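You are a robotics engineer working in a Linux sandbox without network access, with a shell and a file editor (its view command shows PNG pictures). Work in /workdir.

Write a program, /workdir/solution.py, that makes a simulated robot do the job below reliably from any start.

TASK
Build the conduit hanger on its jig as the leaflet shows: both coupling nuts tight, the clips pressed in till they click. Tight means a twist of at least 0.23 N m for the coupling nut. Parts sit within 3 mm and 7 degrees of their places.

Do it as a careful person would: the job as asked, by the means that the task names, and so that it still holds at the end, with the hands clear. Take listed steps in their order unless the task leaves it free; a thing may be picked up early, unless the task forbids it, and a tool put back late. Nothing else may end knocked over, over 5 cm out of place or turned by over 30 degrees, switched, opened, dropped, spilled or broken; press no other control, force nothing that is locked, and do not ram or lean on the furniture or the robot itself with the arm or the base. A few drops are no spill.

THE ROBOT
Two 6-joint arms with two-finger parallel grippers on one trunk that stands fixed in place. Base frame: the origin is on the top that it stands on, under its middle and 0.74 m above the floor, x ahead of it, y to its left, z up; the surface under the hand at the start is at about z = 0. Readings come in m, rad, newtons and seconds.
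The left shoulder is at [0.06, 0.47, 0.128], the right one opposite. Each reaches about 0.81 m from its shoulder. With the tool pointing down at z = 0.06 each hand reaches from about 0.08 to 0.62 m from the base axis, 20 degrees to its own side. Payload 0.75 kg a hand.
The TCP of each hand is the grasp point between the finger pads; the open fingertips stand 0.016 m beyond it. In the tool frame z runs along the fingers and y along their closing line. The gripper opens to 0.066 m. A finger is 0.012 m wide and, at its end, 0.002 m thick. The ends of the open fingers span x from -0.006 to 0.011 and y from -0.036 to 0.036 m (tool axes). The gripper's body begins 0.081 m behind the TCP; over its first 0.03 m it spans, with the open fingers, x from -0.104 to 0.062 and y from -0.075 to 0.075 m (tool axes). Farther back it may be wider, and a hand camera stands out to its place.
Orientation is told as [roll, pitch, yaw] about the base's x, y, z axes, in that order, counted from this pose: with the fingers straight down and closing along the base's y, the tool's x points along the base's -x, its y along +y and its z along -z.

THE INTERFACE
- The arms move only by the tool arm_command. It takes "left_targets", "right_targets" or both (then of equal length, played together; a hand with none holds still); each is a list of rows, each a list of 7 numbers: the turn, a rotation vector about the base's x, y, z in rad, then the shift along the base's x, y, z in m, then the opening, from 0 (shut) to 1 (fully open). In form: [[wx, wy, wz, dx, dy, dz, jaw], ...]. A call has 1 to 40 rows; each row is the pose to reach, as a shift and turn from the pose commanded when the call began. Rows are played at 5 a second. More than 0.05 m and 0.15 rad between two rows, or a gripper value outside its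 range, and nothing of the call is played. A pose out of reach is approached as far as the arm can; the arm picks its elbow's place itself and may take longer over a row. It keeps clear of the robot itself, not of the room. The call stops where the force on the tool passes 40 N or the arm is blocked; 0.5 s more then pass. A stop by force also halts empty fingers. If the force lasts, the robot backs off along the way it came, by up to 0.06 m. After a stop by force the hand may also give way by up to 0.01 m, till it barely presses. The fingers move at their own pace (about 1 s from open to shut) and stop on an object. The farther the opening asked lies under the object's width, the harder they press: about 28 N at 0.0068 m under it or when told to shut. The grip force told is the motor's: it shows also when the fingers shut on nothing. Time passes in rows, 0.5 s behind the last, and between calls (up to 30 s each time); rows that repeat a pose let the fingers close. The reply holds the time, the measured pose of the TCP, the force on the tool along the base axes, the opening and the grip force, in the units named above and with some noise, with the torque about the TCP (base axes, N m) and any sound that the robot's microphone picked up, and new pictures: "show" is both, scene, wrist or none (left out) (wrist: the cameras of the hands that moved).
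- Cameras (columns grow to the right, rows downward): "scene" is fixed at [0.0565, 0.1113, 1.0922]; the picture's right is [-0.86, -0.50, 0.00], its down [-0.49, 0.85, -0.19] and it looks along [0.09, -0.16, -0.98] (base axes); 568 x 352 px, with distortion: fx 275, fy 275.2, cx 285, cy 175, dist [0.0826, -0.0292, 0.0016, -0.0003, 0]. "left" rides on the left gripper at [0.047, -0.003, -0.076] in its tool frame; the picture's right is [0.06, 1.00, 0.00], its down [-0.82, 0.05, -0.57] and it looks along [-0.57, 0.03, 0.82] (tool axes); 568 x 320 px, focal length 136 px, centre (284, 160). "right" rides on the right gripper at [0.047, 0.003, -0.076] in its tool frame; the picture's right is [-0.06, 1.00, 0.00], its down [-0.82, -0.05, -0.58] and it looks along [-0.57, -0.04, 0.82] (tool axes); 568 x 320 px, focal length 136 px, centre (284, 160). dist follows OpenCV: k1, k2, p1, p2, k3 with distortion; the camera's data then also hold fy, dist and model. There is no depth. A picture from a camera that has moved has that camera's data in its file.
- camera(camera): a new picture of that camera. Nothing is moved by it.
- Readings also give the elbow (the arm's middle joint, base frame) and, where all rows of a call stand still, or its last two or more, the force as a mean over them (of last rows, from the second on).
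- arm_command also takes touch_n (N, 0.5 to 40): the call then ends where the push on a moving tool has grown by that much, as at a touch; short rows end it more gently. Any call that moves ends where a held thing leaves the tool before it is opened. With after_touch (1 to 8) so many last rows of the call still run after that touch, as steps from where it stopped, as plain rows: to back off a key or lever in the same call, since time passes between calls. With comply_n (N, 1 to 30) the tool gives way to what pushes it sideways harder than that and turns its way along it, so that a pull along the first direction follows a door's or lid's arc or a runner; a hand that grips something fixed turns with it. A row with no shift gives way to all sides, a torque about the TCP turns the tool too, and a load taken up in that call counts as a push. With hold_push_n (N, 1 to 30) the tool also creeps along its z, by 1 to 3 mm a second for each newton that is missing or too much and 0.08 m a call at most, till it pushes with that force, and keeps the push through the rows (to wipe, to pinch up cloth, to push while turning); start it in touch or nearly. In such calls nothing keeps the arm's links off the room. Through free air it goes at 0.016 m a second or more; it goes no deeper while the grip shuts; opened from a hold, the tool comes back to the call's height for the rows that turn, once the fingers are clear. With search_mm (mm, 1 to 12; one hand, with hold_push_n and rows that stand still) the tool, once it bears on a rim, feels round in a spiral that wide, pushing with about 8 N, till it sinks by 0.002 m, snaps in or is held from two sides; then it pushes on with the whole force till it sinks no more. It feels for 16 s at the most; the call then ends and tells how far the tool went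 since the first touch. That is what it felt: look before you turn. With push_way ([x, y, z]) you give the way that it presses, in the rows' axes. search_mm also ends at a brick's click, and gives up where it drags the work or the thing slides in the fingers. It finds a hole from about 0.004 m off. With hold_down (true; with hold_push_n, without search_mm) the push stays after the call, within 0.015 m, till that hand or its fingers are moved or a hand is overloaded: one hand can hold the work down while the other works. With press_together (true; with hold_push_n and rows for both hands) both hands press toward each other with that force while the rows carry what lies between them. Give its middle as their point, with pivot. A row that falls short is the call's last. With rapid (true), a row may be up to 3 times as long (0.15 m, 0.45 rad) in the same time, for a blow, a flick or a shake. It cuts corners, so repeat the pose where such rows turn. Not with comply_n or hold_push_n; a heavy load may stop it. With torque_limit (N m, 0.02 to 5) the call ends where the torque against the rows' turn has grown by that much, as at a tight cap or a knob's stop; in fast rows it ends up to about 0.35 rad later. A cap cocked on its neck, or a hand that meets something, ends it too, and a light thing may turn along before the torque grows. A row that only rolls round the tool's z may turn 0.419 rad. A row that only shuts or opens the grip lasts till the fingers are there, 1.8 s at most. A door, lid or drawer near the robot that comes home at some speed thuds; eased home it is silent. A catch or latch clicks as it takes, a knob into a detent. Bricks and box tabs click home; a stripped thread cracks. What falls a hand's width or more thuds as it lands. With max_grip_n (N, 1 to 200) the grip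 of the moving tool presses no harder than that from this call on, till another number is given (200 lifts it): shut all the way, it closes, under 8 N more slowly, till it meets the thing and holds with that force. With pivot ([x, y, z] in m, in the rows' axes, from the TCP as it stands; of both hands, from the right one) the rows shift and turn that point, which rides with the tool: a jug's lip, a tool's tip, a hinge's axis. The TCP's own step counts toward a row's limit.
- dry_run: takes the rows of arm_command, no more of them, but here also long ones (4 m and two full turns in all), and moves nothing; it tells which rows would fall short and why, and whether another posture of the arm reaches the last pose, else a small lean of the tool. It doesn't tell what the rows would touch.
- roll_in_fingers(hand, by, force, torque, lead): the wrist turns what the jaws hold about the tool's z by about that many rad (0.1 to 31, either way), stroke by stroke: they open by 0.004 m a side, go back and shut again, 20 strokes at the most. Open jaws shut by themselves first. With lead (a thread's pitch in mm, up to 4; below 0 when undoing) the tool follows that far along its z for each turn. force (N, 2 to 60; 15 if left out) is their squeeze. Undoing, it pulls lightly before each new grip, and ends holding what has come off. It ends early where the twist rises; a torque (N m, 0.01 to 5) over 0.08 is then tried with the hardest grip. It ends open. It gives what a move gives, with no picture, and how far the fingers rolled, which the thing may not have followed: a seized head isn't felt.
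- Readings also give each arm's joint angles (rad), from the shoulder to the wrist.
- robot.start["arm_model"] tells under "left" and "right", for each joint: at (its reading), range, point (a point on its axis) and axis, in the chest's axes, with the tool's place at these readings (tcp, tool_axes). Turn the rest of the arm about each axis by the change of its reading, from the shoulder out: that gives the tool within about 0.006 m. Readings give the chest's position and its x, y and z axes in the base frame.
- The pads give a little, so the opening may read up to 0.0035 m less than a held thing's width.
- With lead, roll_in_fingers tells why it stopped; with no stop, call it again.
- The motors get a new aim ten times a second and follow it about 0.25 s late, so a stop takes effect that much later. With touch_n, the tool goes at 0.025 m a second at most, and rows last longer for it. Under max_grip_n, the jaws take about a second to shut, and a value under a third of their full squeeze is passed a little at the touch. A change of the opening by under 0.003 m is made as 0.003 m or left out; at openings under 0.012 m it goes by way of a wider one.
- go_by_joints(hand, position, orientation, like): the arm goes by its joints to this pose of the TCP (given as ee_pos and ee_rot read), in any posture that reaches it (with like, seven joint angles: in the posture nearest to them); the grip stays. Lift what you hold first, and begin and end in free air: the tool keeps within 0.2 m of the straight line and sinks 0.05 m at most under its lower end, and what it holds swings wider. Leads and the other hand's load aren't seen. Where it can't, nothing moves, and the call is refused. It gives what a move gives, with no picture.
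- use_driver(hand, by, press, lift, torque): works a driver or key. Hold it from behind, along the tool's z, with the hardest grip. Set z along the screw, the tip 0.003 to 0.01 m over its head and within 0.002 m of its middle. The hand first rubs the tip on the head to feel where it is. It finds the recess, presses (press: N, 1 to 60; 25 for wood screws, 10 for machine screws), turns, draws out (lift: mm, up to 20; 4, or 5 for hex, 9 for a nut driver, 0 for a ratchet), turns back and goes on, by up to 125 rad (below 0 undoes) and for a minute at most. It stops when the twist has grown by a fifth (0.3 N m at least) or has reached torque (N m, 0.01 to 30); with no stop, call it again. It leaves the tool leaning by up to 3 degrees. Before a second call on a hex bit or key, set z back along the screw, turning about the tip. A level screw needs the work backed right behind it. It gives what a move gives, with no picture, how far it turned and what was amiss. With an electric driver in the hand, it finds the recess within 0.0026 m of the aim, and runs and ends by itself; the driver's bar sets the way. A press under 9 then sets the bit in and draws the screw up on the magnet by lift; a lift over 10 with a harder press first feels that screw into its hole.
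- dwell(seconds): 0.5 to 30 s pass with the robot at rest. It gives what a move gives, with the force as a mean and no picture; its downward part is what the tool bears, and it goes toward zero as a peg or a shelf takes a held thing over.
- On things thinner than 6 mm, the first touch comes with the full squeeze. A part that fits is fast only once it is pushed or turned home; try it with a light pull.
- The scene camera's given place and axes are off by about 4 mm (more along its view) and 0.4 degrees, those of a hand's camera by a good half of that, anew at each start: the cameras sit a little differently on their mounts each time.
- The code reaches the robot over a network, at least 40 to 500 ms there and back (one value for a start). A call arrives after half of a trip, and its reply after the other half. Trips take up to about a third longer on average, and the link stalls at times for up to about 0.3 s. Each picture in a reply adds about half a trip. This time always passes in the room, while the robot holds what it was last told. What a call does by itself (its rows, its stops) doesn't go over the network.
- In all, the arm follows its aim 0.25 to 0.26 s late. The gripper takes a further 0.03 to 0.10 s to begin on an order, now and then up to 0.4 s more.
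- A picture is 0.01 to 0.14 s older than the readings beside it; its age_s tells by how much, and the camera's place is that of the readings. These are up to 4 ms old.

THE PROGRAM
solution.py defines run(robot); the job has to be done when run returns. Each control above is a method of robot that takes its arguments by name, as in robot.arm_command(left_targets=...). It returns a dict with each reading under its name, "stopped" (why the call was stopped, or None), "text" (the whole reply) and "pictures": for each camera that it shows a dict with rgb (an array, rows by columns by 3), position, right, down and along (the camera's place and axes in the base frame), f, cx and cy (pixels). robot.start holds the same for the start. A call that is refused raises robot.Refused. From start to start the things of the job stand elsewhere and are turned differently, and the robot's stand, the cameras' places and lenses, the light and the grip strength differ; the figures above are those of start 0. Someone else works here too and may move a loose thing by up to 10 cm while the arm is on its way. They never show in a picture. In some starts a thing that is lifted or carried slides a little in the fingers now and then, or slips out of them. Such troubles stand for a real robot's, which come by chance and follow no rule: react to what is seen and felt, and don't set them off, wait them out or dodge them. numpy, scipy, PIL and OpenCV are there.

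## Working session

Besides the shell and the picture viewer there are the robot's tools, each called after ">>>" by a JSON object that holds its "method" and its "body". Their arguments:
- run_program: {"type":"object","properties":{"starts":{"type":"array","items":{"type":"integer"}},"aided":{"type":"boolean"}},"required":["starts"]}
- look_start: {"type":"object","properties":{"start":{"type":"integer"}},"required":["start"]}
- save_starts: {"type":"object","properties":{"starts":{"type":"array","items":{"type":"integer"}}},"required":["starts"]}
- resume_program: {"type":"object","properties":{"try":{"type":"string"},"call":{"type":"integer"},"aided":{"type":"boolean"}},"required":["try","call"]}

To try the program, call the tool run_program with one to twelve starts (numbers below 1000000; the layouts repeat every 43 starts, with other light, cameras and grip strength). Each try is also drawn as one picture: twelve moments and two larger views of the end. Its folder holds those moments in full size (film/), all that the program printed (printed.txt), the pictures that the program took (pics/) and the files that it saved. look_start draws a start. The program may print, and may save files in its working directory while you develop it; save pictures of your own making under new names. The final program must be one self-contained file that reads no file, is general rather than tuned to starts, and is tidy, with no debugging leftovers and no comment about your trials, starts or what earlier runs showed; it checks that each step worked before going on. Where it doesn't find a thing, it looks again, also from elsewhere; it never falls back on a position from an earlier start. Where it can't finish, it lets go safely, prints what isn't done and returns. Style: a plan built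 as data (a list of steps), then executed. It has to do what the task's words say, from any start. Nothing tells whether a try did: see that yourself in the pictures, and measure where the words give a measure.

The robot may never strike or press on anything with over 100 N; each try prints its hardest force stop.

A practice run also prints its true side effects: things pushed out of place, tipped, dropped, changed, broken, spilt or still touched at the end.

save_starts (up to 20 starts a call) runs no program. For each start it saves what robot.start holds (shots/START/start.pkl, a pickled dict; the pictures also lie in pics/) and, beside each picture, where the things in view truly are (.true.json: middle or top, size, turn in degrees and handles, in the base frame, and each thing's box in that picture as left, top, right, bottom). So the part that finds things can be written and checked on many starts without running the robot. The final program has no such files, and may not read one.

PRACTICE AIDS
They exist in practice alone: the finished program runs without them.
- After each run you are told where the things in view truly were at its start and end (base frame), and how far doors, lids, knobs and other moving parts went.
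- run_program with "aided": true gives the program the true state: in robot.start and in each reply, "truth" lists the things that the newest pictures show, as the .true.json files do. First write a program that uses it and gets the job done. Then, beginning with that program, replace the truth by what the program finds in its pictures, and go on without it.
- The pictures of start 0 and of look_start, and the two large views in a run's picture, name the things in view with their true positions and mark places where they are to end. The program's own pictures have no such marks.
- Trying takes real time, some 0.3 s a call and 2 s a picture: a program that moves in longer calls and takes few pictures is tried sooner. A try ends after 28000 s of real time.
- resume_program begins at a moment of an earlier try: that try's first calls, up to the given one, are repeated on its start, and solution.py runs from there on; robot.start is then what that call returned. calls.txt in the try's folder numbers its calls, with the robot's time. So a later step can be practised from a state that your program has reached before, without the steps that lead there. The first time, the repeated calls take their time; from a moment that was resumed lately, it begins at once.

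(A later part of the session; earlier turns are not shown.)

```bash
cd /workdir; cat src/d_arm.py src/e_grips.py
```

```text
# ---------------------------------------------------------------- one arm

FULL_GAP, EMPTY_GAP = 66 * MM, 4 * MM
AIM_NOISE = np.array([1.0, 1.2, 1.6, 2.5, 2.5, 3.0]) * 1e-3
ERROR_DOUBT = np.r_[[0.035] * 3, [0.05] * 3, [0.004] * 3, [1.6 * MM] * 3, 0.001, 0.001]
POSTURE_DOUBT = spread_of(0.1, 0.1, 0.4, 0.4)


class Arm:
    """Moves one arm in true coordinates, making up for its joints' friction and for the errors of its readings."""

    def __init__(self, robot, side):
        self.robot, self.side = robot, side
        self.errors = np.zeros(len(ERROR_DOUBT))
        self.extra_lead, self.opening, self.aim, self.anchored = np.zeros((2, 6)), FULL_GAP, None, False
        self.held, self.grasp, self.shunned = None, np.eye(4), []
        self.take(robot.start)
        shot = robot.start['pictures'][side]
        axes = Rotation.from_matrix(np.array([shot['right'], shot['down'], shot['along']]).T).as_matrix()
        self.told_mount = inverse(forward(self.q, side)) @ frame(axes, shot['position'])

    def take(self, reply):
        """Keep a reply's readings; the tool's pose is read more finely than the joints, so it sharpens them."""
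        self.reply, self.gap, flip = reply, reply[self.side + '_finger_gap'], -SIDE[self.side]
        q = np.array(reply[self.side + '_joint angles'])[[0, 1, 3, 4, 5, 6]] * [flip, 1, 1, flip, 1, flip]
        read = frame(Rotation.from_euler('xyz', reply[self.side + '_ee_rot']).as_matrix() @ FINGERS_DOWN,
                     reply[self.side + '_ee_pos'])
        weights = np.array([1, 1, 1, 10, 10, 10.0])
        self.q = q + np.linalg.lstsq(np.vstack([jacobian(q, self.side) * weights[:, None], np.eye(6)]),
                                     np.r_[step_to(read, forward(q, self.side)) * weights, np.zeros(6)], rcond=None)[0]

    def offsets(self, q, errors):
        return errors[:6] + np.r_[0, errors[12:], 0, 0, 0] * (gravity_torques(q, self.side) - [0, 6, 4, 0, 0, 0])

    def tool_at(self, q, errors):
        return forward(q + self.offsets(q, errors), self.side)

    def mount(self, errors):
        return nudged(self.told_mount, errors[6:12])

    def camera_at(self, q, errors):
        return self.tool_at(q, errors) @ self.mount(errors)

    @property
    def push(self):
        """The upward force on the tool, friction included."""
        return self.reply[self.side + '_wrist_force'][2]

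    @property
    def twist(self):
        """The torque against a right-handed roll of the tool."""
        return -self.pose[:3, 2] @ self.reply[self.side + '_wrist_torque']

    @property
    def pose(self):
        return self.tool_at(self.q, self.errors)

    def joints(self, pose):
        q = joints_for(pose, self.side)
        return q - self.offsets(q, self.errors)

    def leads(self, q):
        """How far the aim must lie ahead of each joint to move it down (first row) or up (second row)."""
        g = gravity_torques(q, self.side)
        sag = np.array([0, -3.5 - 2.3 * g[1], -1.5 * g[2], -10 * g[3], -5 * g[4], 0])
        friction = np.array([1.8, 7.5 + 1.35 * abs(g[1]), 6.0, 1.5, 3.0, 1.5])
        return np.array([sag - friction, sag + friction]) * 1e-3 + self.extra_lead

    def call(self, control, **arguments):
        try:
            self.take(getattr(self.robot, control)(**arguments))
        except self.robot.Refused as refusal:
            raise Trouble('the robot refused a move (%s)' % refusal)

    def anchor(self):
        """Make the commanded pose known, in free air."""
        aim = self.q + self.leads(self.q).mean(0)
        pose = forward(aim, self.side)
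        turn = Rotation.from_matrix(pose[:3, :3] @ FINGERS_DOWN).as_euler('xyz')
        self.call('go_by_joints', hand=self.side, position=list(pose[:3, 3]), orientation=list(turn),
                  like=list(self.reply[self.side + '_joint angles']))
        self.aim, self.anchored = aim, True

    def play(self, aims, **options):
        """Command these joint aims, one row each, or more where they lie too far apart."""
        poses = [forward(self.aim, self.side)]
        for before, after in zip([self.aim] + aims, aims):
            step = step_to(forward(after, self.side), poses[-1])
            widest = 0.14 if abs(after - before)[:5].any() else 0.4
            count = int(max(length(step[:3]) / widest, length(step[3:]) / 0.045)) + 1
            poses += [forward(before + (after - before) * (k + 1) / count, self.side) for k in range(count)]
        for first in range(0, len(poses) - 1, 40):
            rows = [[*step_to(pose, poses[first]), self.opening / FULL_GAP] for pose in poses[first + 1:first + 41]]
            last = first + 41 >= len(poses)
            self.call('arm_command', **{self.side + '_targets': rows}, **(options if last else {}))
            if self.reply['stopped'] or 'out of reach' in self.reply['text']:
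                self.aim, self.anchored = self.q.copy(), False
                return False
        self.aim = aims[-1]
        return True

    def follow(self, path, rest=3, learn=True, **options):
        """Run through joint targets with the aim led by what friction and weight need; learn from the miss."""
        aims, before, lead, ways = [], self.q, self.aim - self.q, np.zeros(6, int)
        for q in path:
            moving, leads = abs(q - before) > 0.15 * AIM_NOISE, self.leads(q)
            ways = np.where(moving, np.sign(q - before), ways).astype(int)
            lead = np.where(ways > 0, leads[1], np.where(ways < 0, leads[0], np.clip(lead, *np.sort(leads, 0))))
            aims.append(q + lead)
            before = np.where(moving, q, before)
        done = self.play(aims + aims[-1:] * rest, **options)
        if done and learn and rest > 1:
            miss = (path[-1] - self.q) * (ways != 0)
            sure = miss ** 2 / (miss ** 2 + (2.5 * AIM_NOISE) ** 2)
            for row, way in enumerate((-1, 1)):
                self.extra_lead[row] += miss * np.where(ways == way, 0.25 + 0.65 * sure, 0.1 + 0.6 * sure)
        return done

    def line(self, goal, start=None, pace=20 * MM):
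        """Joint targets along the straight way to a pose."""
        start = self.pose if start is None else start
        step = step_to(goal, start)
        count = int(max(length(step[3:]) / pace, length(step[:3]) / 0.1)) + 1
        path = [self.joints(nudged(start, step * (k + 1) / count)) for k in range(count)]
        if np.isnan(path).any():
            raise Trouble('a straight move leaves the reach')
        return path

    def swing(self, start, goal):
        """Joint targets along the straight way in joint space."""
        poses = [forward(start + (goal - start) * t, self.side) for t in np.linspace(0, 1, 9)]
        steps = np.array([step_to(b, a) for a, b in zip(poses, poses[1:])])
        count = int(8 * max(np.linalg.norm(steps[:, :3], axis=1).max() / 0.13,
                            np.linalg.norm(steps[:, 3:], axis=1).max() / 0.038)) + 1
        return [start + (goal - start) * (k + 1) / count for k in range(count)]

    def sink(self, depth):
        """Lower the aim straight down, with the joints' leads as they are."""
        change = self.joints(shift(z=-depth) @ self.pose) - self.joints(self.pose)
        return self.play([self.aim + change * share for share in (0.5, 1, 1, 1)])

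    def roll(self, angle, pace, **options):
        """Turn the last joint alone."""
        count = int(abs(angle) / pace) + 1
        return self.play([self.aim + np.r_[np.zeros(5), angle * min(1, (k + 1) / count)] for k in range(count + 2)], **options)

    def relax(self):
        """Stop pressing on whatever the tool touches."""
        self.play([self.q + self.leads(self.q).mean(0)] * 2)

    def set_jaws(self, opening, **options):
        self.opening = float(np.clip(opening, 0, FULL_GAP))
        self.play([self.aim], **options)

    def picture(self):
        """What the hand's camera shows now; the last reply's picture serves if it has one."""
        shot = self.reply['pictures'].get(self.side)
        if shot is None:
            self.play([self.aim], show='wrist')
            shot = self.reply['pictures'][self.side]
        return Picture(shot, self.q, self.pose, self.mount(self.errors), self.gap)


class Calibration:
    """Finds both arms' reading errors and the jig's place from the jig's poses as the cameras saw them."""

    def __init__(self, arms, jig):
        self.arms, self.first_jig, self.sightings = list(arms), jig, []
        self.doubt = np.r_[ERROR_DOUBT, ERROR_DOUBT, 0.1, 0.03, 0.03]
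        self.values, self.spread, self.jig = np.zeros(len(self.doubt)), np.diag(self.doubt ** 2), jig

    def errors(self, values, arm):
        return values[:-3].reshape(2, -1)[self.arms.index(arm)]

    def jig_at(self, values):
        return nudged(self.first_jig, np.r_[0, 0, values[-3:], 0])

    def in_camera(self, values, arm, q):
        return inverse(arm.camera_at(q, self.errors(values, arm))) @ self.jig_at(values)

    def expected_spread(self, arm, picture, point):
        """How far the jig may seem displaced from here, as a step about the given point."""
        def seen(values):
            return picture.pose @ self.in_camera(values, arm, picture.q) @ inverse(self.jig) @ shift(*point)
        slopes = np.array([step_to(seen(self.values + d), seen(self.values)) / 1e-5
                           for d in np.eye(len(self.values)) * 1e-5]).T
        return slopes @ self.spread @ slopes.T + posture_spread(picture, point)

    def add(self, arm, picture, fit, offset):
        """Take in a fit of something that sits at this offset on the jig."""
        unsure = np.linalg.inv(fit.information + np.eye(6)) * 2 + posture_spread(picture, fit.pose[:3, 3])
        self.sightings.append((arm, picture.q, picture.pose, fit.pose, offset, np.linalg.cholesky(np.linalg.inv(unsure)).T))

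        def misfit(values):
            misses = [weight @ step_to(camera @ self.in_camera(values, who, q) @ place, seen)
                      for who, q, camera, seen, place, weight in self.sightings]
            return np.r_[np.concatenate([m / (1 + m @ m / 60) ** 0.25 for m in misses]), values / self.doubt]
        result = least_squares(misfit, self.values, x_scale=self.doubt, max_nfev=6)
        self.values, self.spread = result.x, np.linalg.inv(result.jac.T @ result.jac)
        self.jig = self.jig_at(self.values)
        for each in self.arms:
            each.errors = self.errors(self.values, each)


def posture_spread(picture, point):
    """The camera's own unsteadiness, as a step about a point that it looks at."""
    return spread_about(POSTURE_DOUBT, np.eye(3), picture.pose[:3, 3], point)


# ---------------------------------------------------------------- the hand and its grips

TIP, PAD_MIDDLE, PAD_HALF = 17.7 * MM, 3.4 * MM, 5.9 * MM
SPARE_GAP, BACK_OFF, NUT_GRIP = 14 * MM, 45 * MM, 16 * MM + TIP
PITCHES = np.radians([0, 15, -15, 30, -30, 37, -37, 45, -45, 53, -53, -60])


def spread_over(*ranges):
    """A grid of points from (first, last, count) ranges."""
    return np.array(list(itertools.product(*(np.linspace(*r) for r in ranges))))


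def finger_points():
    """Points on both shut fingers, which taper toward their tips."""
    points = np.vstack([spread_over((-2.5 - 16 * t, 9.2 + 13 * t, 3), (6 * t, 2 + 22 * t, 2), (17.7 - 63 * t, 0, 1))
                        for t in (0, 0.1, 0.2, 0.35, 0.5, 0.7, 1)]) * MM + [0, 1e-6, 0]
    return np.vstack([points, points * [1, -1, 1]])


FINGERS = finger_points()
PALM = np.vstack([spread_over((-24, 30, 4), (-66, 66, 8), (-50, 0, 1)),
                  spread_over((-45, 64, 6), (-75, 75, 8), (-81, 0, 1)),
                  spread_over((-109, -65, 3), (-45, 45, 6), (-98, 0, 1)),
                  spread_over((-109, 64, 2), (-45, 45, 5), (-120, -150, 2)),
                  spread_over((-45, 45, 2), (-75, 75, 2), (-110, -140, 2)),
                  spread_over((-50, 50, 2), (-45, 45, 3), (-175, -245, 3))]) * MM
FINGER_BALLS = np.array([[1, 4, -24, 15], [1, -4, -24, 15], [2, 20, -90, 17], [2, -20, -90, 17]]) * MM
PALM_BALLS = np.array([[35, 0, -90, 14], [-76, 0, -122, 22], [3, 70, -83, 1], [3, -70, -83, 1], [-4, 0, -161, 37],
                       [-16, 0, -108, 36]]) * MM


def placed(tools, points):
    """Tool-frame points for a stack of tool poses."""
    return points @ tools[:, :3, :3].transpose(0, 2, 1) + tools[:, None, :3, 3]


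def opened(points, gaps):
    """Points on the shut fingers, moved apart for each gap."""
    return points + np.sign(points) * [0, 0.5, 0] * np.reshape(gaps, (-1, 1, 1))


def turns_about_z(count):
    return [rot_z(2 * np.pi * k / count) for k in range(count)]


class Kind:
    """A sort of part: how it can rest on a level top, which turns leave it the same, and how it can be gripped.

    A pinch is (index of the rest, turn of the closing line in degrees, then in mm: width, height of the fingertips,
    offset from the part's middle, and last a cost). Each gives a grip at every pitch of the hand. Skewed pinches
    hold the part less surely; they only serve to fetch it out of a tight corner.
    """

    def __init__(self, name, rests, turns, pinches, fetching=(), either_way_up=False, steepest=46, threaded=False,
                 floor=0.0):
        self.name, self.solid, self.threaded, self.floor = name, SOLIDS[name], threaded, floor
        self.rests = [self.resting(turn) for turn in rests]
        flips = [np.eye(3), rot_x(np.pi)] if either_way_up else [np.eye(3)]
        middle = shift(*self.solid.centre)
        self.twins = np.array([middle @ frame(turn @ flip) @ inverse(middle)
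                               for turn in turns_about_z(turns) for flip in flips])
        skewed = [(rest, turn, self.extent(rest, turn), low, 0, 3.0) for rest, low in fetching for turn in range(15, 180, 15)]
        grips = [(inverse(self.rests[pinch[0]]) @ frame(rot_z(pinch[1] * DEG)) @ self.grip(pinch[3] * MM, pinch[4] * MM, pitch, yaw),
                  pinch[2] * MM, pinch[5], pinch[0] if pinch in skewed else -1)
                 for pinch in pinches + skewed if pinch[2] < 59 for pitch in PITCHES for yaw in (0, np.pi)]
        if threaded:
            grips.append((tool_pose(UP * NUT_GRIP, np.pi / 2), 17 * MM, 0.0, -1))
        self.grips, self.widths, self.costs, self.only_rest = (np.array(column) for column in zip(*grips))
        self.finishing = (-self.grips[:, 2, 2] > np.cos(steepest * DEG)) & (self.only_rest < 0)
        if threaded:
            self.finishing[:-1] = False
        self.reach = np.linalg.norm(self.solid.corners[:, :2], axis=1).max()
        self.skin = self.solid.points[self.solid.rank < 150 / len(self.solid.points)]

    def resting(self, turn):
        place = -turn @ self.solid.centre
        return frame(turn, [place[0], place[1], -(self.solid.corners @ turn.T)[:, 2].min()])

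    def rest_of(self, pose):
        """The index of the rest that a pose is nearest to."""
        return np.argmax([(rest[2, :3] @ (pose @ self.twins)[:, 2, :3].T).max() for rest in self.rests])

    def extent(self, rest, turn):
        return 2 * abs(carry(frame(rot_z(-turn * DEG)) @ self.rests[rest], self.solid.corners)[:, 1]).max() / MM

    @staticmethod
    def grip(low, offset, pitch, yaw):
        """The tool's pose with the lower corner of its fingertips at this height, closing along y."""
        turn = tool_pose([0, 0, 0], yaw, pitch)
        corner = PAD_MIDDLE - PAD_HALF * np.clip(pitch / (30 * DEG), -1, 1)
        lowest = carry(turn, [[PAD_MIDDLE + way * PAD_HALF, 0, TIP] for way in (1, -1)])[:, 2].min()
        return shift(offset - carry(turn, [corner, 0, TIP])[0], 0, low - lowest) @ turn


def clip_kind(name, radius):
    middle = radius + 10.7
    offset = middle - SOLIDS[name].centre[2] / MM
    return Kind(name, [np.eye(3), rot_y(np.pi / 2) @ rot_z(np.pi / 2), rot_y(np.pi / 2), rot_x(np.pi)], 2,
                [(0, 0, 22, 9.7, 0, 0.0), (0, 90, 2 * radius, middle - 7, 0, 0.3), (1, 0, 2 * radius, 4, offset, 0.0),
                 (1, 0, 2 * radius, 11, offset, 0.5), (2, 0, 22, 8, -6, 0.3), (3, 90, 2 * radius, 3, 0, 0.3)],
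                [(1, 6)])


KINDS = {kind.name: kind for kind in (
    Kind('bolt', [np.eye(3), rot_y(94.8 * DEG)], 6, [(0, 0, 10, 15, 0, 0.0), (0, 30, 10, 15, 0, 0.0),
                                                     (0, 0, 10, 30, 0, 1.0), (1, 0, 10, 1.5, 6, 0.3)]),
    Kind('square washer', [np.eye(3)], 4, [(0, 0, 41, 1.5, 0, 0.0)], either_way_up=True, floor=14 * MM),
    Kind('strut', [np.eye(3)], 2, [(0, 0, 41, 7, 0, 0.0), (0, 0, 41, 7, 18, 2.0)]),
    Kind('saddle washer', [np.eye(3), rot_y(np.pi / 2), rot_x(np.pi), rot_x(np.pi / 2)], 2,
         [(0, 0, 52, 5, 0, 0.0), (0, 90, 40, 11.8, 0, 0.3), (1, 0, 52, 18, 0, 0.3), (2, 0, 52, 2, 0, 0.3),
          (3, 90, 40, 36, 0, 0.5)], [(0, 5)]),
    Kind('coupling nut', [np.eye(3), rot_y(np.pi / 2)], 6, [(0, 90, 17, 14, 0, 0.0), (1, 0, 19.6, 2, 0, 0.0)], [(1, 2)],
         either_way_up=True, threaded=True),
    clip_kind('small clip', 15.5), clip_kind('large clip', 19))}
STOCK = {name: 1 if name == 'strut' else 2 for name in KINDS}
```

```bash
cd /workdir; cat src/f_bench.py src/g_looking.py
```

```text
# ---------------------------------------------------------------- what stands on the table

CELL, MAP_CORNER, MAP_SHAPE = 2 * MM, np.array([-0.3, -0.85]), (600, 850)
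PLACES = (np.moveaxis(np.indices(MAP_SHAPE), 0, -1) * CELL + MAP_CORNER).astype(np.float32)
CLUTTER_HEIGHT = 15 * MM


def cells(points):
    index = ((points[..., :2] - MAP_CORNER) / CELL + 0.5).astype(int)
    return index[..., 0].clip(0, MAP_SHAPE[0] - 1), index[..., 1].clip(0, MAP_SHAPE[1] - 1)


def widened(image, radius):
    size = 2 * round(radius / CELL) + 1
    return cv2.dilate(image, cv2.getStructuringElement(cv2.MORPH_ELLIPSE, (size, size)))


def footprint(points):
    """A map of the points' convex hull."""
    mask = np.zeros(MAP_SHAPE, np.uint8)
    cv2.fillConvexPoly(mask, cv2.convexHull(np.stack(cells(points)[::-1], 1).astype(np.int32)), 1)
    return mask > 0


def rooms(points, *maps):
    """The least height of each set of points over each height map."""
    index = np.ravel_multi_index(cells(points), MAP_SHAPE)
    return [(points[..., 2] - heights.take(index)).min(-1) for heights in maps]


class Part:
    def __init__(self, kind, pose):
        self.kind, self.pose, self.fitted, self.studied, self.tries = kind, pose, False, False, 0

    @property
    def middle(self):
        return carry(self.pose, self.kind.solid.centre)

    @property
    def item(self):
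        return self.kind.solid, self.pose


class Relief:
    """Height maps of the obstacles, widened by little, more and much."""

    def __init__(self, bench, without=None):
        heights = np.zeros(MAP_SHAPE, np.float32)
        for solid, pose in bench.items(without) + bench.board():
            for prism in solid.prisms:
                corners = carry(pose, np.vstack(prism.rings))
                mask = footprint(corners)
                heights[mask] = np.maximum(heights[mask], corners[:, 2].max())
        self.tight, self.roomy, self.wide = (np.maximum(widened(heights, r * MM), bench.tall) for r in (2, 8, 16))
        self.doubtful = np.maximum(self.roomy, bench.clutter * np.float32(CLUTTER_HEIGHT))

    def cost(self, tools, gaps):
        """For tool poses: nothing in the open, more near obstacles, infinite where the hand would touch."""
        touching, near, unsure = rooms(placed(tools, opened(FINGERS, gaps)), self.tight, self.roomy, self.doubtful)
        palm_touching, palm_near, palm_unsure = rooms(placed(tools, PALM), self.roomy, self.wide, self.doubtful)
        cost = 0.5 * (near < 0.7 * MM) + 0.5 * (palm_near < 14 * MM) + 1.0 * (unsure < 0.7 * MM) + (palm_unsure < 8 * MM)
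        return np.where((touching > 0.7 * MM) & (palm_touching > 6 * MM), cost, np.inf)


class Bench:
    """What is known of the table: the jig, the parts, the leaflet and where other things lie."""

    def __init__(self):
        self.jig, self.parts, self.leaflet = None, [], None
        self.tall, self.clutter = np.zeros(MAP_SHAPE, np.float32), np.zeros(MAP_SHAPE, bool)
        self.misleading = np.zeros(MAP_SHAPE, bool)

    def board(self):
        return [] if self.jig is None else [(BOARD, self.jig)]

    def pockets(self):
        return [] if self.jig is None else [(POCKET, self.jig @ shift(x)) for x in (-HALF_SPAN, HALF_SPAN)]

    def fitted(self):
        return [part.item for part in self.parts if part.fitted]

    def items(self, without=None):
        return self.pockets() + [part.item for part in self.parts if part is not without]

    def known_things(self):
        """Everything that may be masked out of a picture when a part is looked for."""
        tabs = [(TAB, self.jig @ shift(x * MM)) for x in (-173, 173)]
        labels = [(LABEL, self.jig @ shift(y=y * MM)) for y in (-29, 29)]
        return self.items() + tabs + labels + [(LEAFLET, self.leaflet)] + OWN_BODY

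    def stand_leaflet(self, pose):
        """The leaflet stands like a tent, with its ridge along the y of its pose."""
        across, along = np.moveaxis(abs((PLACES - pose[:2, 3]) @ pose[:2, :2]), -1, 0) / MM
        heights = LEAFLET_HEIGHT * MM * (1 - across / (LEAFLET_DEPTH / 2)) * (along < LEAFLET_WIDTH / 2)
        self.leaflet, self.tall = pose, widened(heights.clip(0).astype(np.float32), 14 * MM)

    def free_spots(self, relief, count=9):
        """The barest places in the middle of the table, spread out."""
        taken = (relief.tight > 0) | self.clutter
        distance = ndimage.distance_transform_edt(~taken) * CELL
        spots = spread_over((0.16, 0.46, 16), (-0.34, 0.34, 35))
        merit, chosen = np.minimum(distance[cells(spots)], 0.07) - 0.06 * abs(spots[:, 1]), []
        for _ in range(count):
            chosen.append(spots[merit.argmax()])
            merit[np.linalg.norm(spots - chosen[-1], axis=1) < 0.09] = -1
        return chosen


# ---------------------------------------------------------------- which postures the arms can take

def body_room(side, tools, q, gaps):
    """About how much nearer the robot lets the hand come to the arm's foot, its upper arm and the trunk."""
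    balls = np.hstack([placed(tools, opened(FINGER_BALLS[:, :3], gaps)), placed(tools, PALM_BALLS[:, :3])])
    lean, near = q[:, 1] + 0.31, balls - shoulder(side)
    upper = np.stack([np.sin(lean) * np.cos(q[:, 0]), np.sin(lean) * np.sin(q[:, 0]), np.cos(lean)], 1)[:, None]
    along = (near * upper).sum(2, keepdims=True).clip(0, length(UPPER_ARM))
    ahead, aside = near[..., 0].clip(0), abs(near[..., 1])
    out = np.max([ahead, aside, (ahead + aside) / np.sqrt(2)], 0) - 0.115
    distances = [np.maximum(out, 0.25 * out + balls[..., 2] - 0.095), np.linalg.norm(near - along * upper, axis=2) - 0.055,
                 np.linalg.norm(balls[..., :2], axis=2) - 0.059]
    return (np.min(distances, 0) - np.r_[FINGER_BALLS[:, 3], PALM_BALLS[:, 3]]).min(1)


def posture_cost(arm, tools, gaps):
    """For tool poses: nothing at ease, more near a limit of the arm, infinite beyond it."""
    q = joints_for(tools, arm.side) - arm.errors[:6]
    inward = -SIDE[arm.side] * q[:, 0]
    with np.errstate(invalid='ignore'):
        margins = np.array([(1.325 - inward) / 0.08, (inward + 1.12) / 0.08, (1.18 - q[:, 1]) / 0.1, (q[:, 2] - 0.5) / 0.4,
                            (3.0 - q[:, 2]) / 0.1, (2.6 - abs(q[:, 3])) / 0.6, (q[:, 4] - 0.3) / 0.3, (2.15 - q[:, 4]) / 0.15,
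                            (2.93 - abs(q[:, 5])) / 0.3, (body_room(arm.side, tools, q, gaps) + 8 * MM) / (30 * MM),
                            (SIDE[arm.side] * tools[:, 1, 3] + 0.3) / 0.01])
        costs = np.where((margins > 0).all(0), 1.5 * ((1 - margins).clip(0) ** 2).sum(0), np.inf)
    for tool in arm.shunned:
        costs += 4.0 * (abs((tools - tool) * [1, 1, 1, 4]).max((1, 2)) < 0.2)
    return costs


def clear_way(arm, relief, postures):
    """Whether the hand and what it holds pass freely along straight joint moves through these postures."""
    q = np.array([step for a, b in zip(postures, postures[1:])
                  for step in np.linspace(a, b, 3 + int(abs(b - a) @ [40, 40, 30, 14, 14, 8]))])
    tools = np.array([arm.tool_at(each, arm.errors) for each in q])
    gap = max(arm.gap, arm.opening)
    hand = opened(FINGERS, gap)[0]
    if arm.held:
        hand = np.vstack([hand, carry(arm.grasp, arm.held.kind.skin)])
    hand = placed(tools, np.vstack([hand, PALM]))
    room, body = rooms(hand, np.maximum(relief.wide, CLUTTER_HEIGHT))[0], body_room(arm.side, tools, q, gap)
    drifts = [np.linalg.norm((hand - hand[k])[..., :2], axis=2).max(1) for k in (0, -1)]
    needed = np.min([room[k] - 3 * MM + drift for k, drift in zip((0, -1), drifts)], 0).clip(None, 8 * MM)
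    return (room > needed).all() and (body > min(0, body[0] - 2 * MM, body[-1] - 2 * MM)).all()


def route(arm, relief, goal):
    """Joint targets that lead to a pose: straight if that is free, else lifted, else by way of the open middle."""
    start, end = arm.pose, arm.joints(goal)
    for detour, height in itertools.product((None, 0.3, 0.12), (0, 0.02, 0.04, 0.06, 0.09, 0.12, 0.16, 0.2)):
        level = min(start[2, 3], goal[2, 3]) + height
        postures = [arm.q] + [lifted(arm, pose, level - pose[2, 3]) for pose in (start, goal)] + [end]
        if detour:
            middle = arm.joints(tool_pose([0.31, detour * SIDE[arm.side], max(level, 0.14)]))
            postures.insert(2, np.r_[middle[:5], (arm.q[5] + end[5]) / 2])
        if clear_way(arm, relief, postures):
            return [q for a, b in zip(postures, postures[1:]) if abs(b - a).max() > 5e-3
                    for q in arm.swing(a, b) + [b]][:-1] or [end]
    raise Trouble('no free way for the %s arm' % arm.side)


def lifted(arm, pose, rise):
    """The posture for a pose raised straight up, or as nearly so as the arm allows."""
    inward = (np.array([0.3, 0.25 * SIDE[arm.side], 0]) - pose[:3, 3]) * [1, 1, 0]
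    rise = max(rise, 0)
    poses = np.array([shift(*(UP * rise * up + inward / length(inward) * rise * across)) @ pose
                      for up in (1, 0.6, 0.3) for across in (0, 0.3, 0.6)])
    usable = np.isfinite(posture_cost(arm, poses, arm.opening))
    return arm.joints(poses[usable.argmax()] if usable.any() else pose)


# ---------------------------------------------------------------- how to get a part to its place

REGRIP_COST = 3.0


class Choices:
    """For a part at one of several equal poses: the cost of each grip by each arm, and the tool's pose for it."""

    def __init__(self, arms, kind, poses, relief, usable=True, headroom=20 * MM):
        tools = (np.array(poses)[:, None, None] @ kind.twins[:, None] @ kind.grips).reshape(-1, len(kind.grips), 4, 4)
        level = (tools[..., 2, 2] < -np.cos(62 * DEG)) & (abs(tools[..., 2, 1]) < np.sin(24 * DEG)) & usable
        costs = np.full((len(arms), *level.shape), np.inf)
        gaps = np.broadcast_to(kind.widths + SPARE_GAP, level.shape)[level]
        near = tools[level]
        back, above = near @ shift(z=-BACK_OFF), shift(z=headroom) @ near
        reach = np.array([posture_cost(arm, np.vstack([near, back, above]), np.tile(gaps, 3)).reshape(3, -1).max(0)
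                          for arm in arms])
        some = np.isfinite(reach).any(0)
        reach[:, some] += np.max([relief.cost(near[some] @ shift(z=-share * BACK_OFF), gaps[some])
                                  for share in (0, 0.5)], 0)
        costs[:, level] = reach + 1.2 * (1 + near[:, 2, 2]) + 6 * near[:, 2, 1] ** 2
        self.costs, self.tools = costs.min(1) + kind.costs / 2, tools[costs.argmin(1), np.arange(len(kind.grips))]


class Transfer:
    """One pick and place: the arm, the part's pose in its grip, and the pose where the part is to be let go."""

    def __init__(self, arm, kind, grip, first_tool, last_tool, final):
        self.arm, self.width, self.skewed, self.final = arm, kind.widths[grip], kind.only_rest[grip] >= 0, final
        self.grasp = inverse(kind.grips[grip])
        self.source, self.target = first_tool @ self.grasp, last_tool @ self.grasp


def stages(arms, kind, spot, relief, usable):
    """The ways to put a part down at a spot between two grips."""
    for index, rest in enumerate(kind.rests[:2]):
        period = 2 * np.pi / sum((rest @ twin @ inverse(rest))[2, 2] > 0.999 for twin in kind.twins)
        for yaw in np.arange(0, period - 0.01, np.pi / (12 if kind.solid.radius > 0.1 else 6)):
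            pose = frame(rot_z(yaw), [*spot, 0]) @ rest
            under = cells(carry(pose, kind.skin))
            if not relief.wide[under].any() and not relief.doubtful[under].any():
                yield Choices(arms, kind, [pose], relief, usable & np.isin(kind.only_rest, (-1, index)))


def first_grips(arms, part, relief):
    kind = part.kind
    return Choices(arms, kind, [part.pose], relief, np.isin(kind.only_rest, (-1, kind.rest_of(part.pose))))


def next_transfer(arms, bench, part, goals, aside=False):
    """The first pick and place of the cheapest sequence that brings a part to one of its goal poses.

    With aside, that first one takes the part to a bare spot elsewhere.
    """
    kind, relief = part.kind, Relief(bench, part)
    start = first_grips(arms, part, relief)
    ends = [Choices(arms, kind, goals, relief, kind.finishing, headroom=40 * MM)]
    usable = (kind.only_rest < 0) | (start.costs.min(0) < start.costs.min() + 0.5)
    spots = ([] if aside else [part.middle[:2]]) + bench.free_spots(relief)
    for tried in range(len(spots) + 1):
        costs, onward = np.array([end.costs for end in ends]), np.r_[0, np.full(len(ends) - 1, np.inf)]
        for _ in range(4):
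            holding = (costs + onward[:, None, None]).min(0)
            onward[1:] = (costs[1:] + np.where(kind.only_rest < 0, holding, np.inf)).min((1, 2)) + REGRIP_COST
        onward[0] = np.inf if aside else 0
        totals = start.costs + costs + onward[:, None, None]
        if tried == len(spots) or totals.min() <= start.costs.min() + REGRIP_COST + 0.6 * tried:
            break
        ends += stages(arms, kind, spots[tried], relief, usable)
    if not np.isfinite(totals.min()):
        raise Trouble('no grip brings the %s to its place' % kind.name)
    end, arm, grip = np.unravel_index(totals.argmin(), totals.shape)
    return Transfer(arms[arm], kind, grip, start.tools[arm, grip], ends[end].tools[arm, grip], end == 0)


# ---------------------------------------------------------------- looking at things

ALONE = np.eye(4)
LEAST_LIKENESS = 0.6
PARKING = {side: tool_pose([0.27, 0.5 * way, 0.22]) for side, way in SIDE.items()}


def yaws_of(kind, rest, step):
    """Turns about the upright, this far apart, that make a resting part look different."""
    period = 2 * np.pi / sum((rest @ twin @ inverse(rest))[2, 2] > 0.999 for twin in kind.twins)
    return np.arange(0, period - 0.01, step)


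def refit(pictures, part, doubts, bench):
    """A part's pose fitted anew, given doubts about it as for spread_of."""
    solid, (tilt, turn, slide, rise) = part.kind.solid, doubts
    spread = spread_of(min(tilt, 0.15 / solid.radius), min(turn, 0.15 / solid.radius), slide, rise)
    return Fit(pictures, [(solid, ALONE)], part.pose, spread_about(spread, np.eye(3), part.middle, part.pose[:3, 3]),
               bench.items(part))


def patch_for(pictures, solid, place, reach):
    return Patch(pictures, solid.ink, place, 1.2 * solid.radius + reach + 18 * MM, max(MM, solid.radius / 50))


def recognise(pictures, kinds, place, reach, bench, floor=None):
    """The best of all ways that one of these kinds could rest near a place: (likeness, part)."""
    floor, solid = kinds[0].floor if floor is None else floor, max((kind.solid for kind in kinds), key=lambda s: s.radius)
    patch = patch_for(pictures, solid, [*place[:2], floor + 12 * MM], reach)
    guesses = [(*patch.match([(kind.solid, ALONE)], frame(rot_z(yaw), [*place[:2], floor]) @ rest, reach), kind)
               for kind in kinds for rest in kind.rests for yaw in yaws_of(kind, rest, min(20 * DEG, 0.008 / solid.radius))]
    results = []
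    for merit, pose, kind in sorted(guesses, key=lambda guess: -guess[0])[:3]:
        fit = refit(pictures, Part(kind, pose), (0.2, 7, 1.5, 1), bench)
        results.append((merit + fit.support, Part(kind, fit.pose)))
    return max(results, key=lambda result: result[0])


def viewpoints(point):
    """Tool poses from which the hand's camera has a point in its free view, and the camera's offset from it."""
    tools = []
    for yaw, pitch, distance, aside in itertools.product(np.arange(12) * np.pi / 6, np.radians([0, -22, 22, -42, 42]),
                                                         (0.14, 0.18, 0.24, 0.31), (0, -0.5, 0.5)):
        tools.append(tool_pose(point, yaw, pitch) @ shift(0.12 * distance - 0.047, aside * distance, 0.076 - distance))
    tools = np.array(tools)
    return tools, placed(tools, np.array([[0.047, 0, -0.076]]))[:, 0] - point


class Looker:
    """Both arms and what they know of the table; moves them safely and takes pictures."""

    def __init__(self, robot):
        self.robot, self.bench = robot, Bench()
        self.arms = [Arm(robot, side) for side in SIDE]
        for arm in self.arms:
            arm.anchor()

    def heed(self, arm, went_through):
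        """Raise Trouble if a move was stopped, after easing the arm off, or if it lost the held part."""
        reason = arm.reply['stopped'] or 'a pose was out of reach'
        if not went_through:
            arm.follow(arm.swing(arm.q, lifted(arm, arm.pose, 15 * MM)), rest=1)
            arm.anchor()
            raise Trouble(reason)
        if arm.held and arm.gap < EMPTY_GAP:
            raise Trouble('it slipped out of the fingers')

    def move(self, arm, path, **options):
        self.heed(arm, arm.follow(path, **options))

    def travel(self, arm, goal, **options):
        """Go to a pose by a free way, with the other arm parked."""
        for other in self.arms:
            if other is not arm and length(other.pose[:3, 3] - PARKING[other.side][:3, 3]) > 0.04:
                self.move(other, route(other, Relief(self.bench, other.held), PARKING[other.side]), rest=0)
        self.move(arm, route(arm, Relief(self.bench, arm.held), goal), **options)

    def view_costs(self, arm, point, earlier, nearest):
        tools, offsets = viewpoints(point)
        distances = np.linalg.norm(offsets, axis=1)
        ways = offsets / distances[:, None]
        costs = posture_cost(arm, tools, FULL_GAP) + 12 * distances + 5 * (distances < nearest) + 3 * (0.85 - ways[:, 2]).clip(0)
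        for picture in earlier:
            before = picture.pose[:3, 3] - point
            costs += 9 * (ways @ before / length(before) - 0.75).clip(0)
        some, relief = np.isfinite(costs), Relief(self.bench)
        sights = point + offsets[some, None] * np.linspace(0.25, 1, 8)[:, None]
        costs[some] += (relief.cost(shift(z=-18 * MM) @ tools[some], FULL_GAP) + 3 * (rooms(sights, relief.tight)[0] < 0)
                        + 0.25 * abs(joints_for(tools[some], arm.side) - arm.q).max(1))
        return tools, costs

    def look_at(self, point, earlier=(), arm=None, nearest=0.0):
        """A close picture of a point, from another side than the earlier ones: (arm, picture)."""
        arms = self.arms if arm is None else [arm]
        tools, costs = zip(*(self.view_costs(each, point, earlier, nearest) for each in arms))
        costs = np.array(costs) + [[0.6 * (length(each.pose[:3, 3] - point) > 0.25)] for each in arms]
        for which, index in zip(*np.unravel_index(np.argsort(costs, None)[:4], costs.shape)):
            if np.isfinite(costs[which, index]):
                arms[which].opening = FULL_GAP
                try:
                    self.travel(arms[which], tools[which][index], rest=2, show='wrist')
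                    return arms[which], arms[which].picture()
                except Trouble:
                    continue
        raise Trouble('a place cannot be looked at')

    def two_looks(self, point, arm=None):
        arm, first = self.look_at(point, arm=arm)
        return [first, self.look_at(point, [first], arm)[1]]
```

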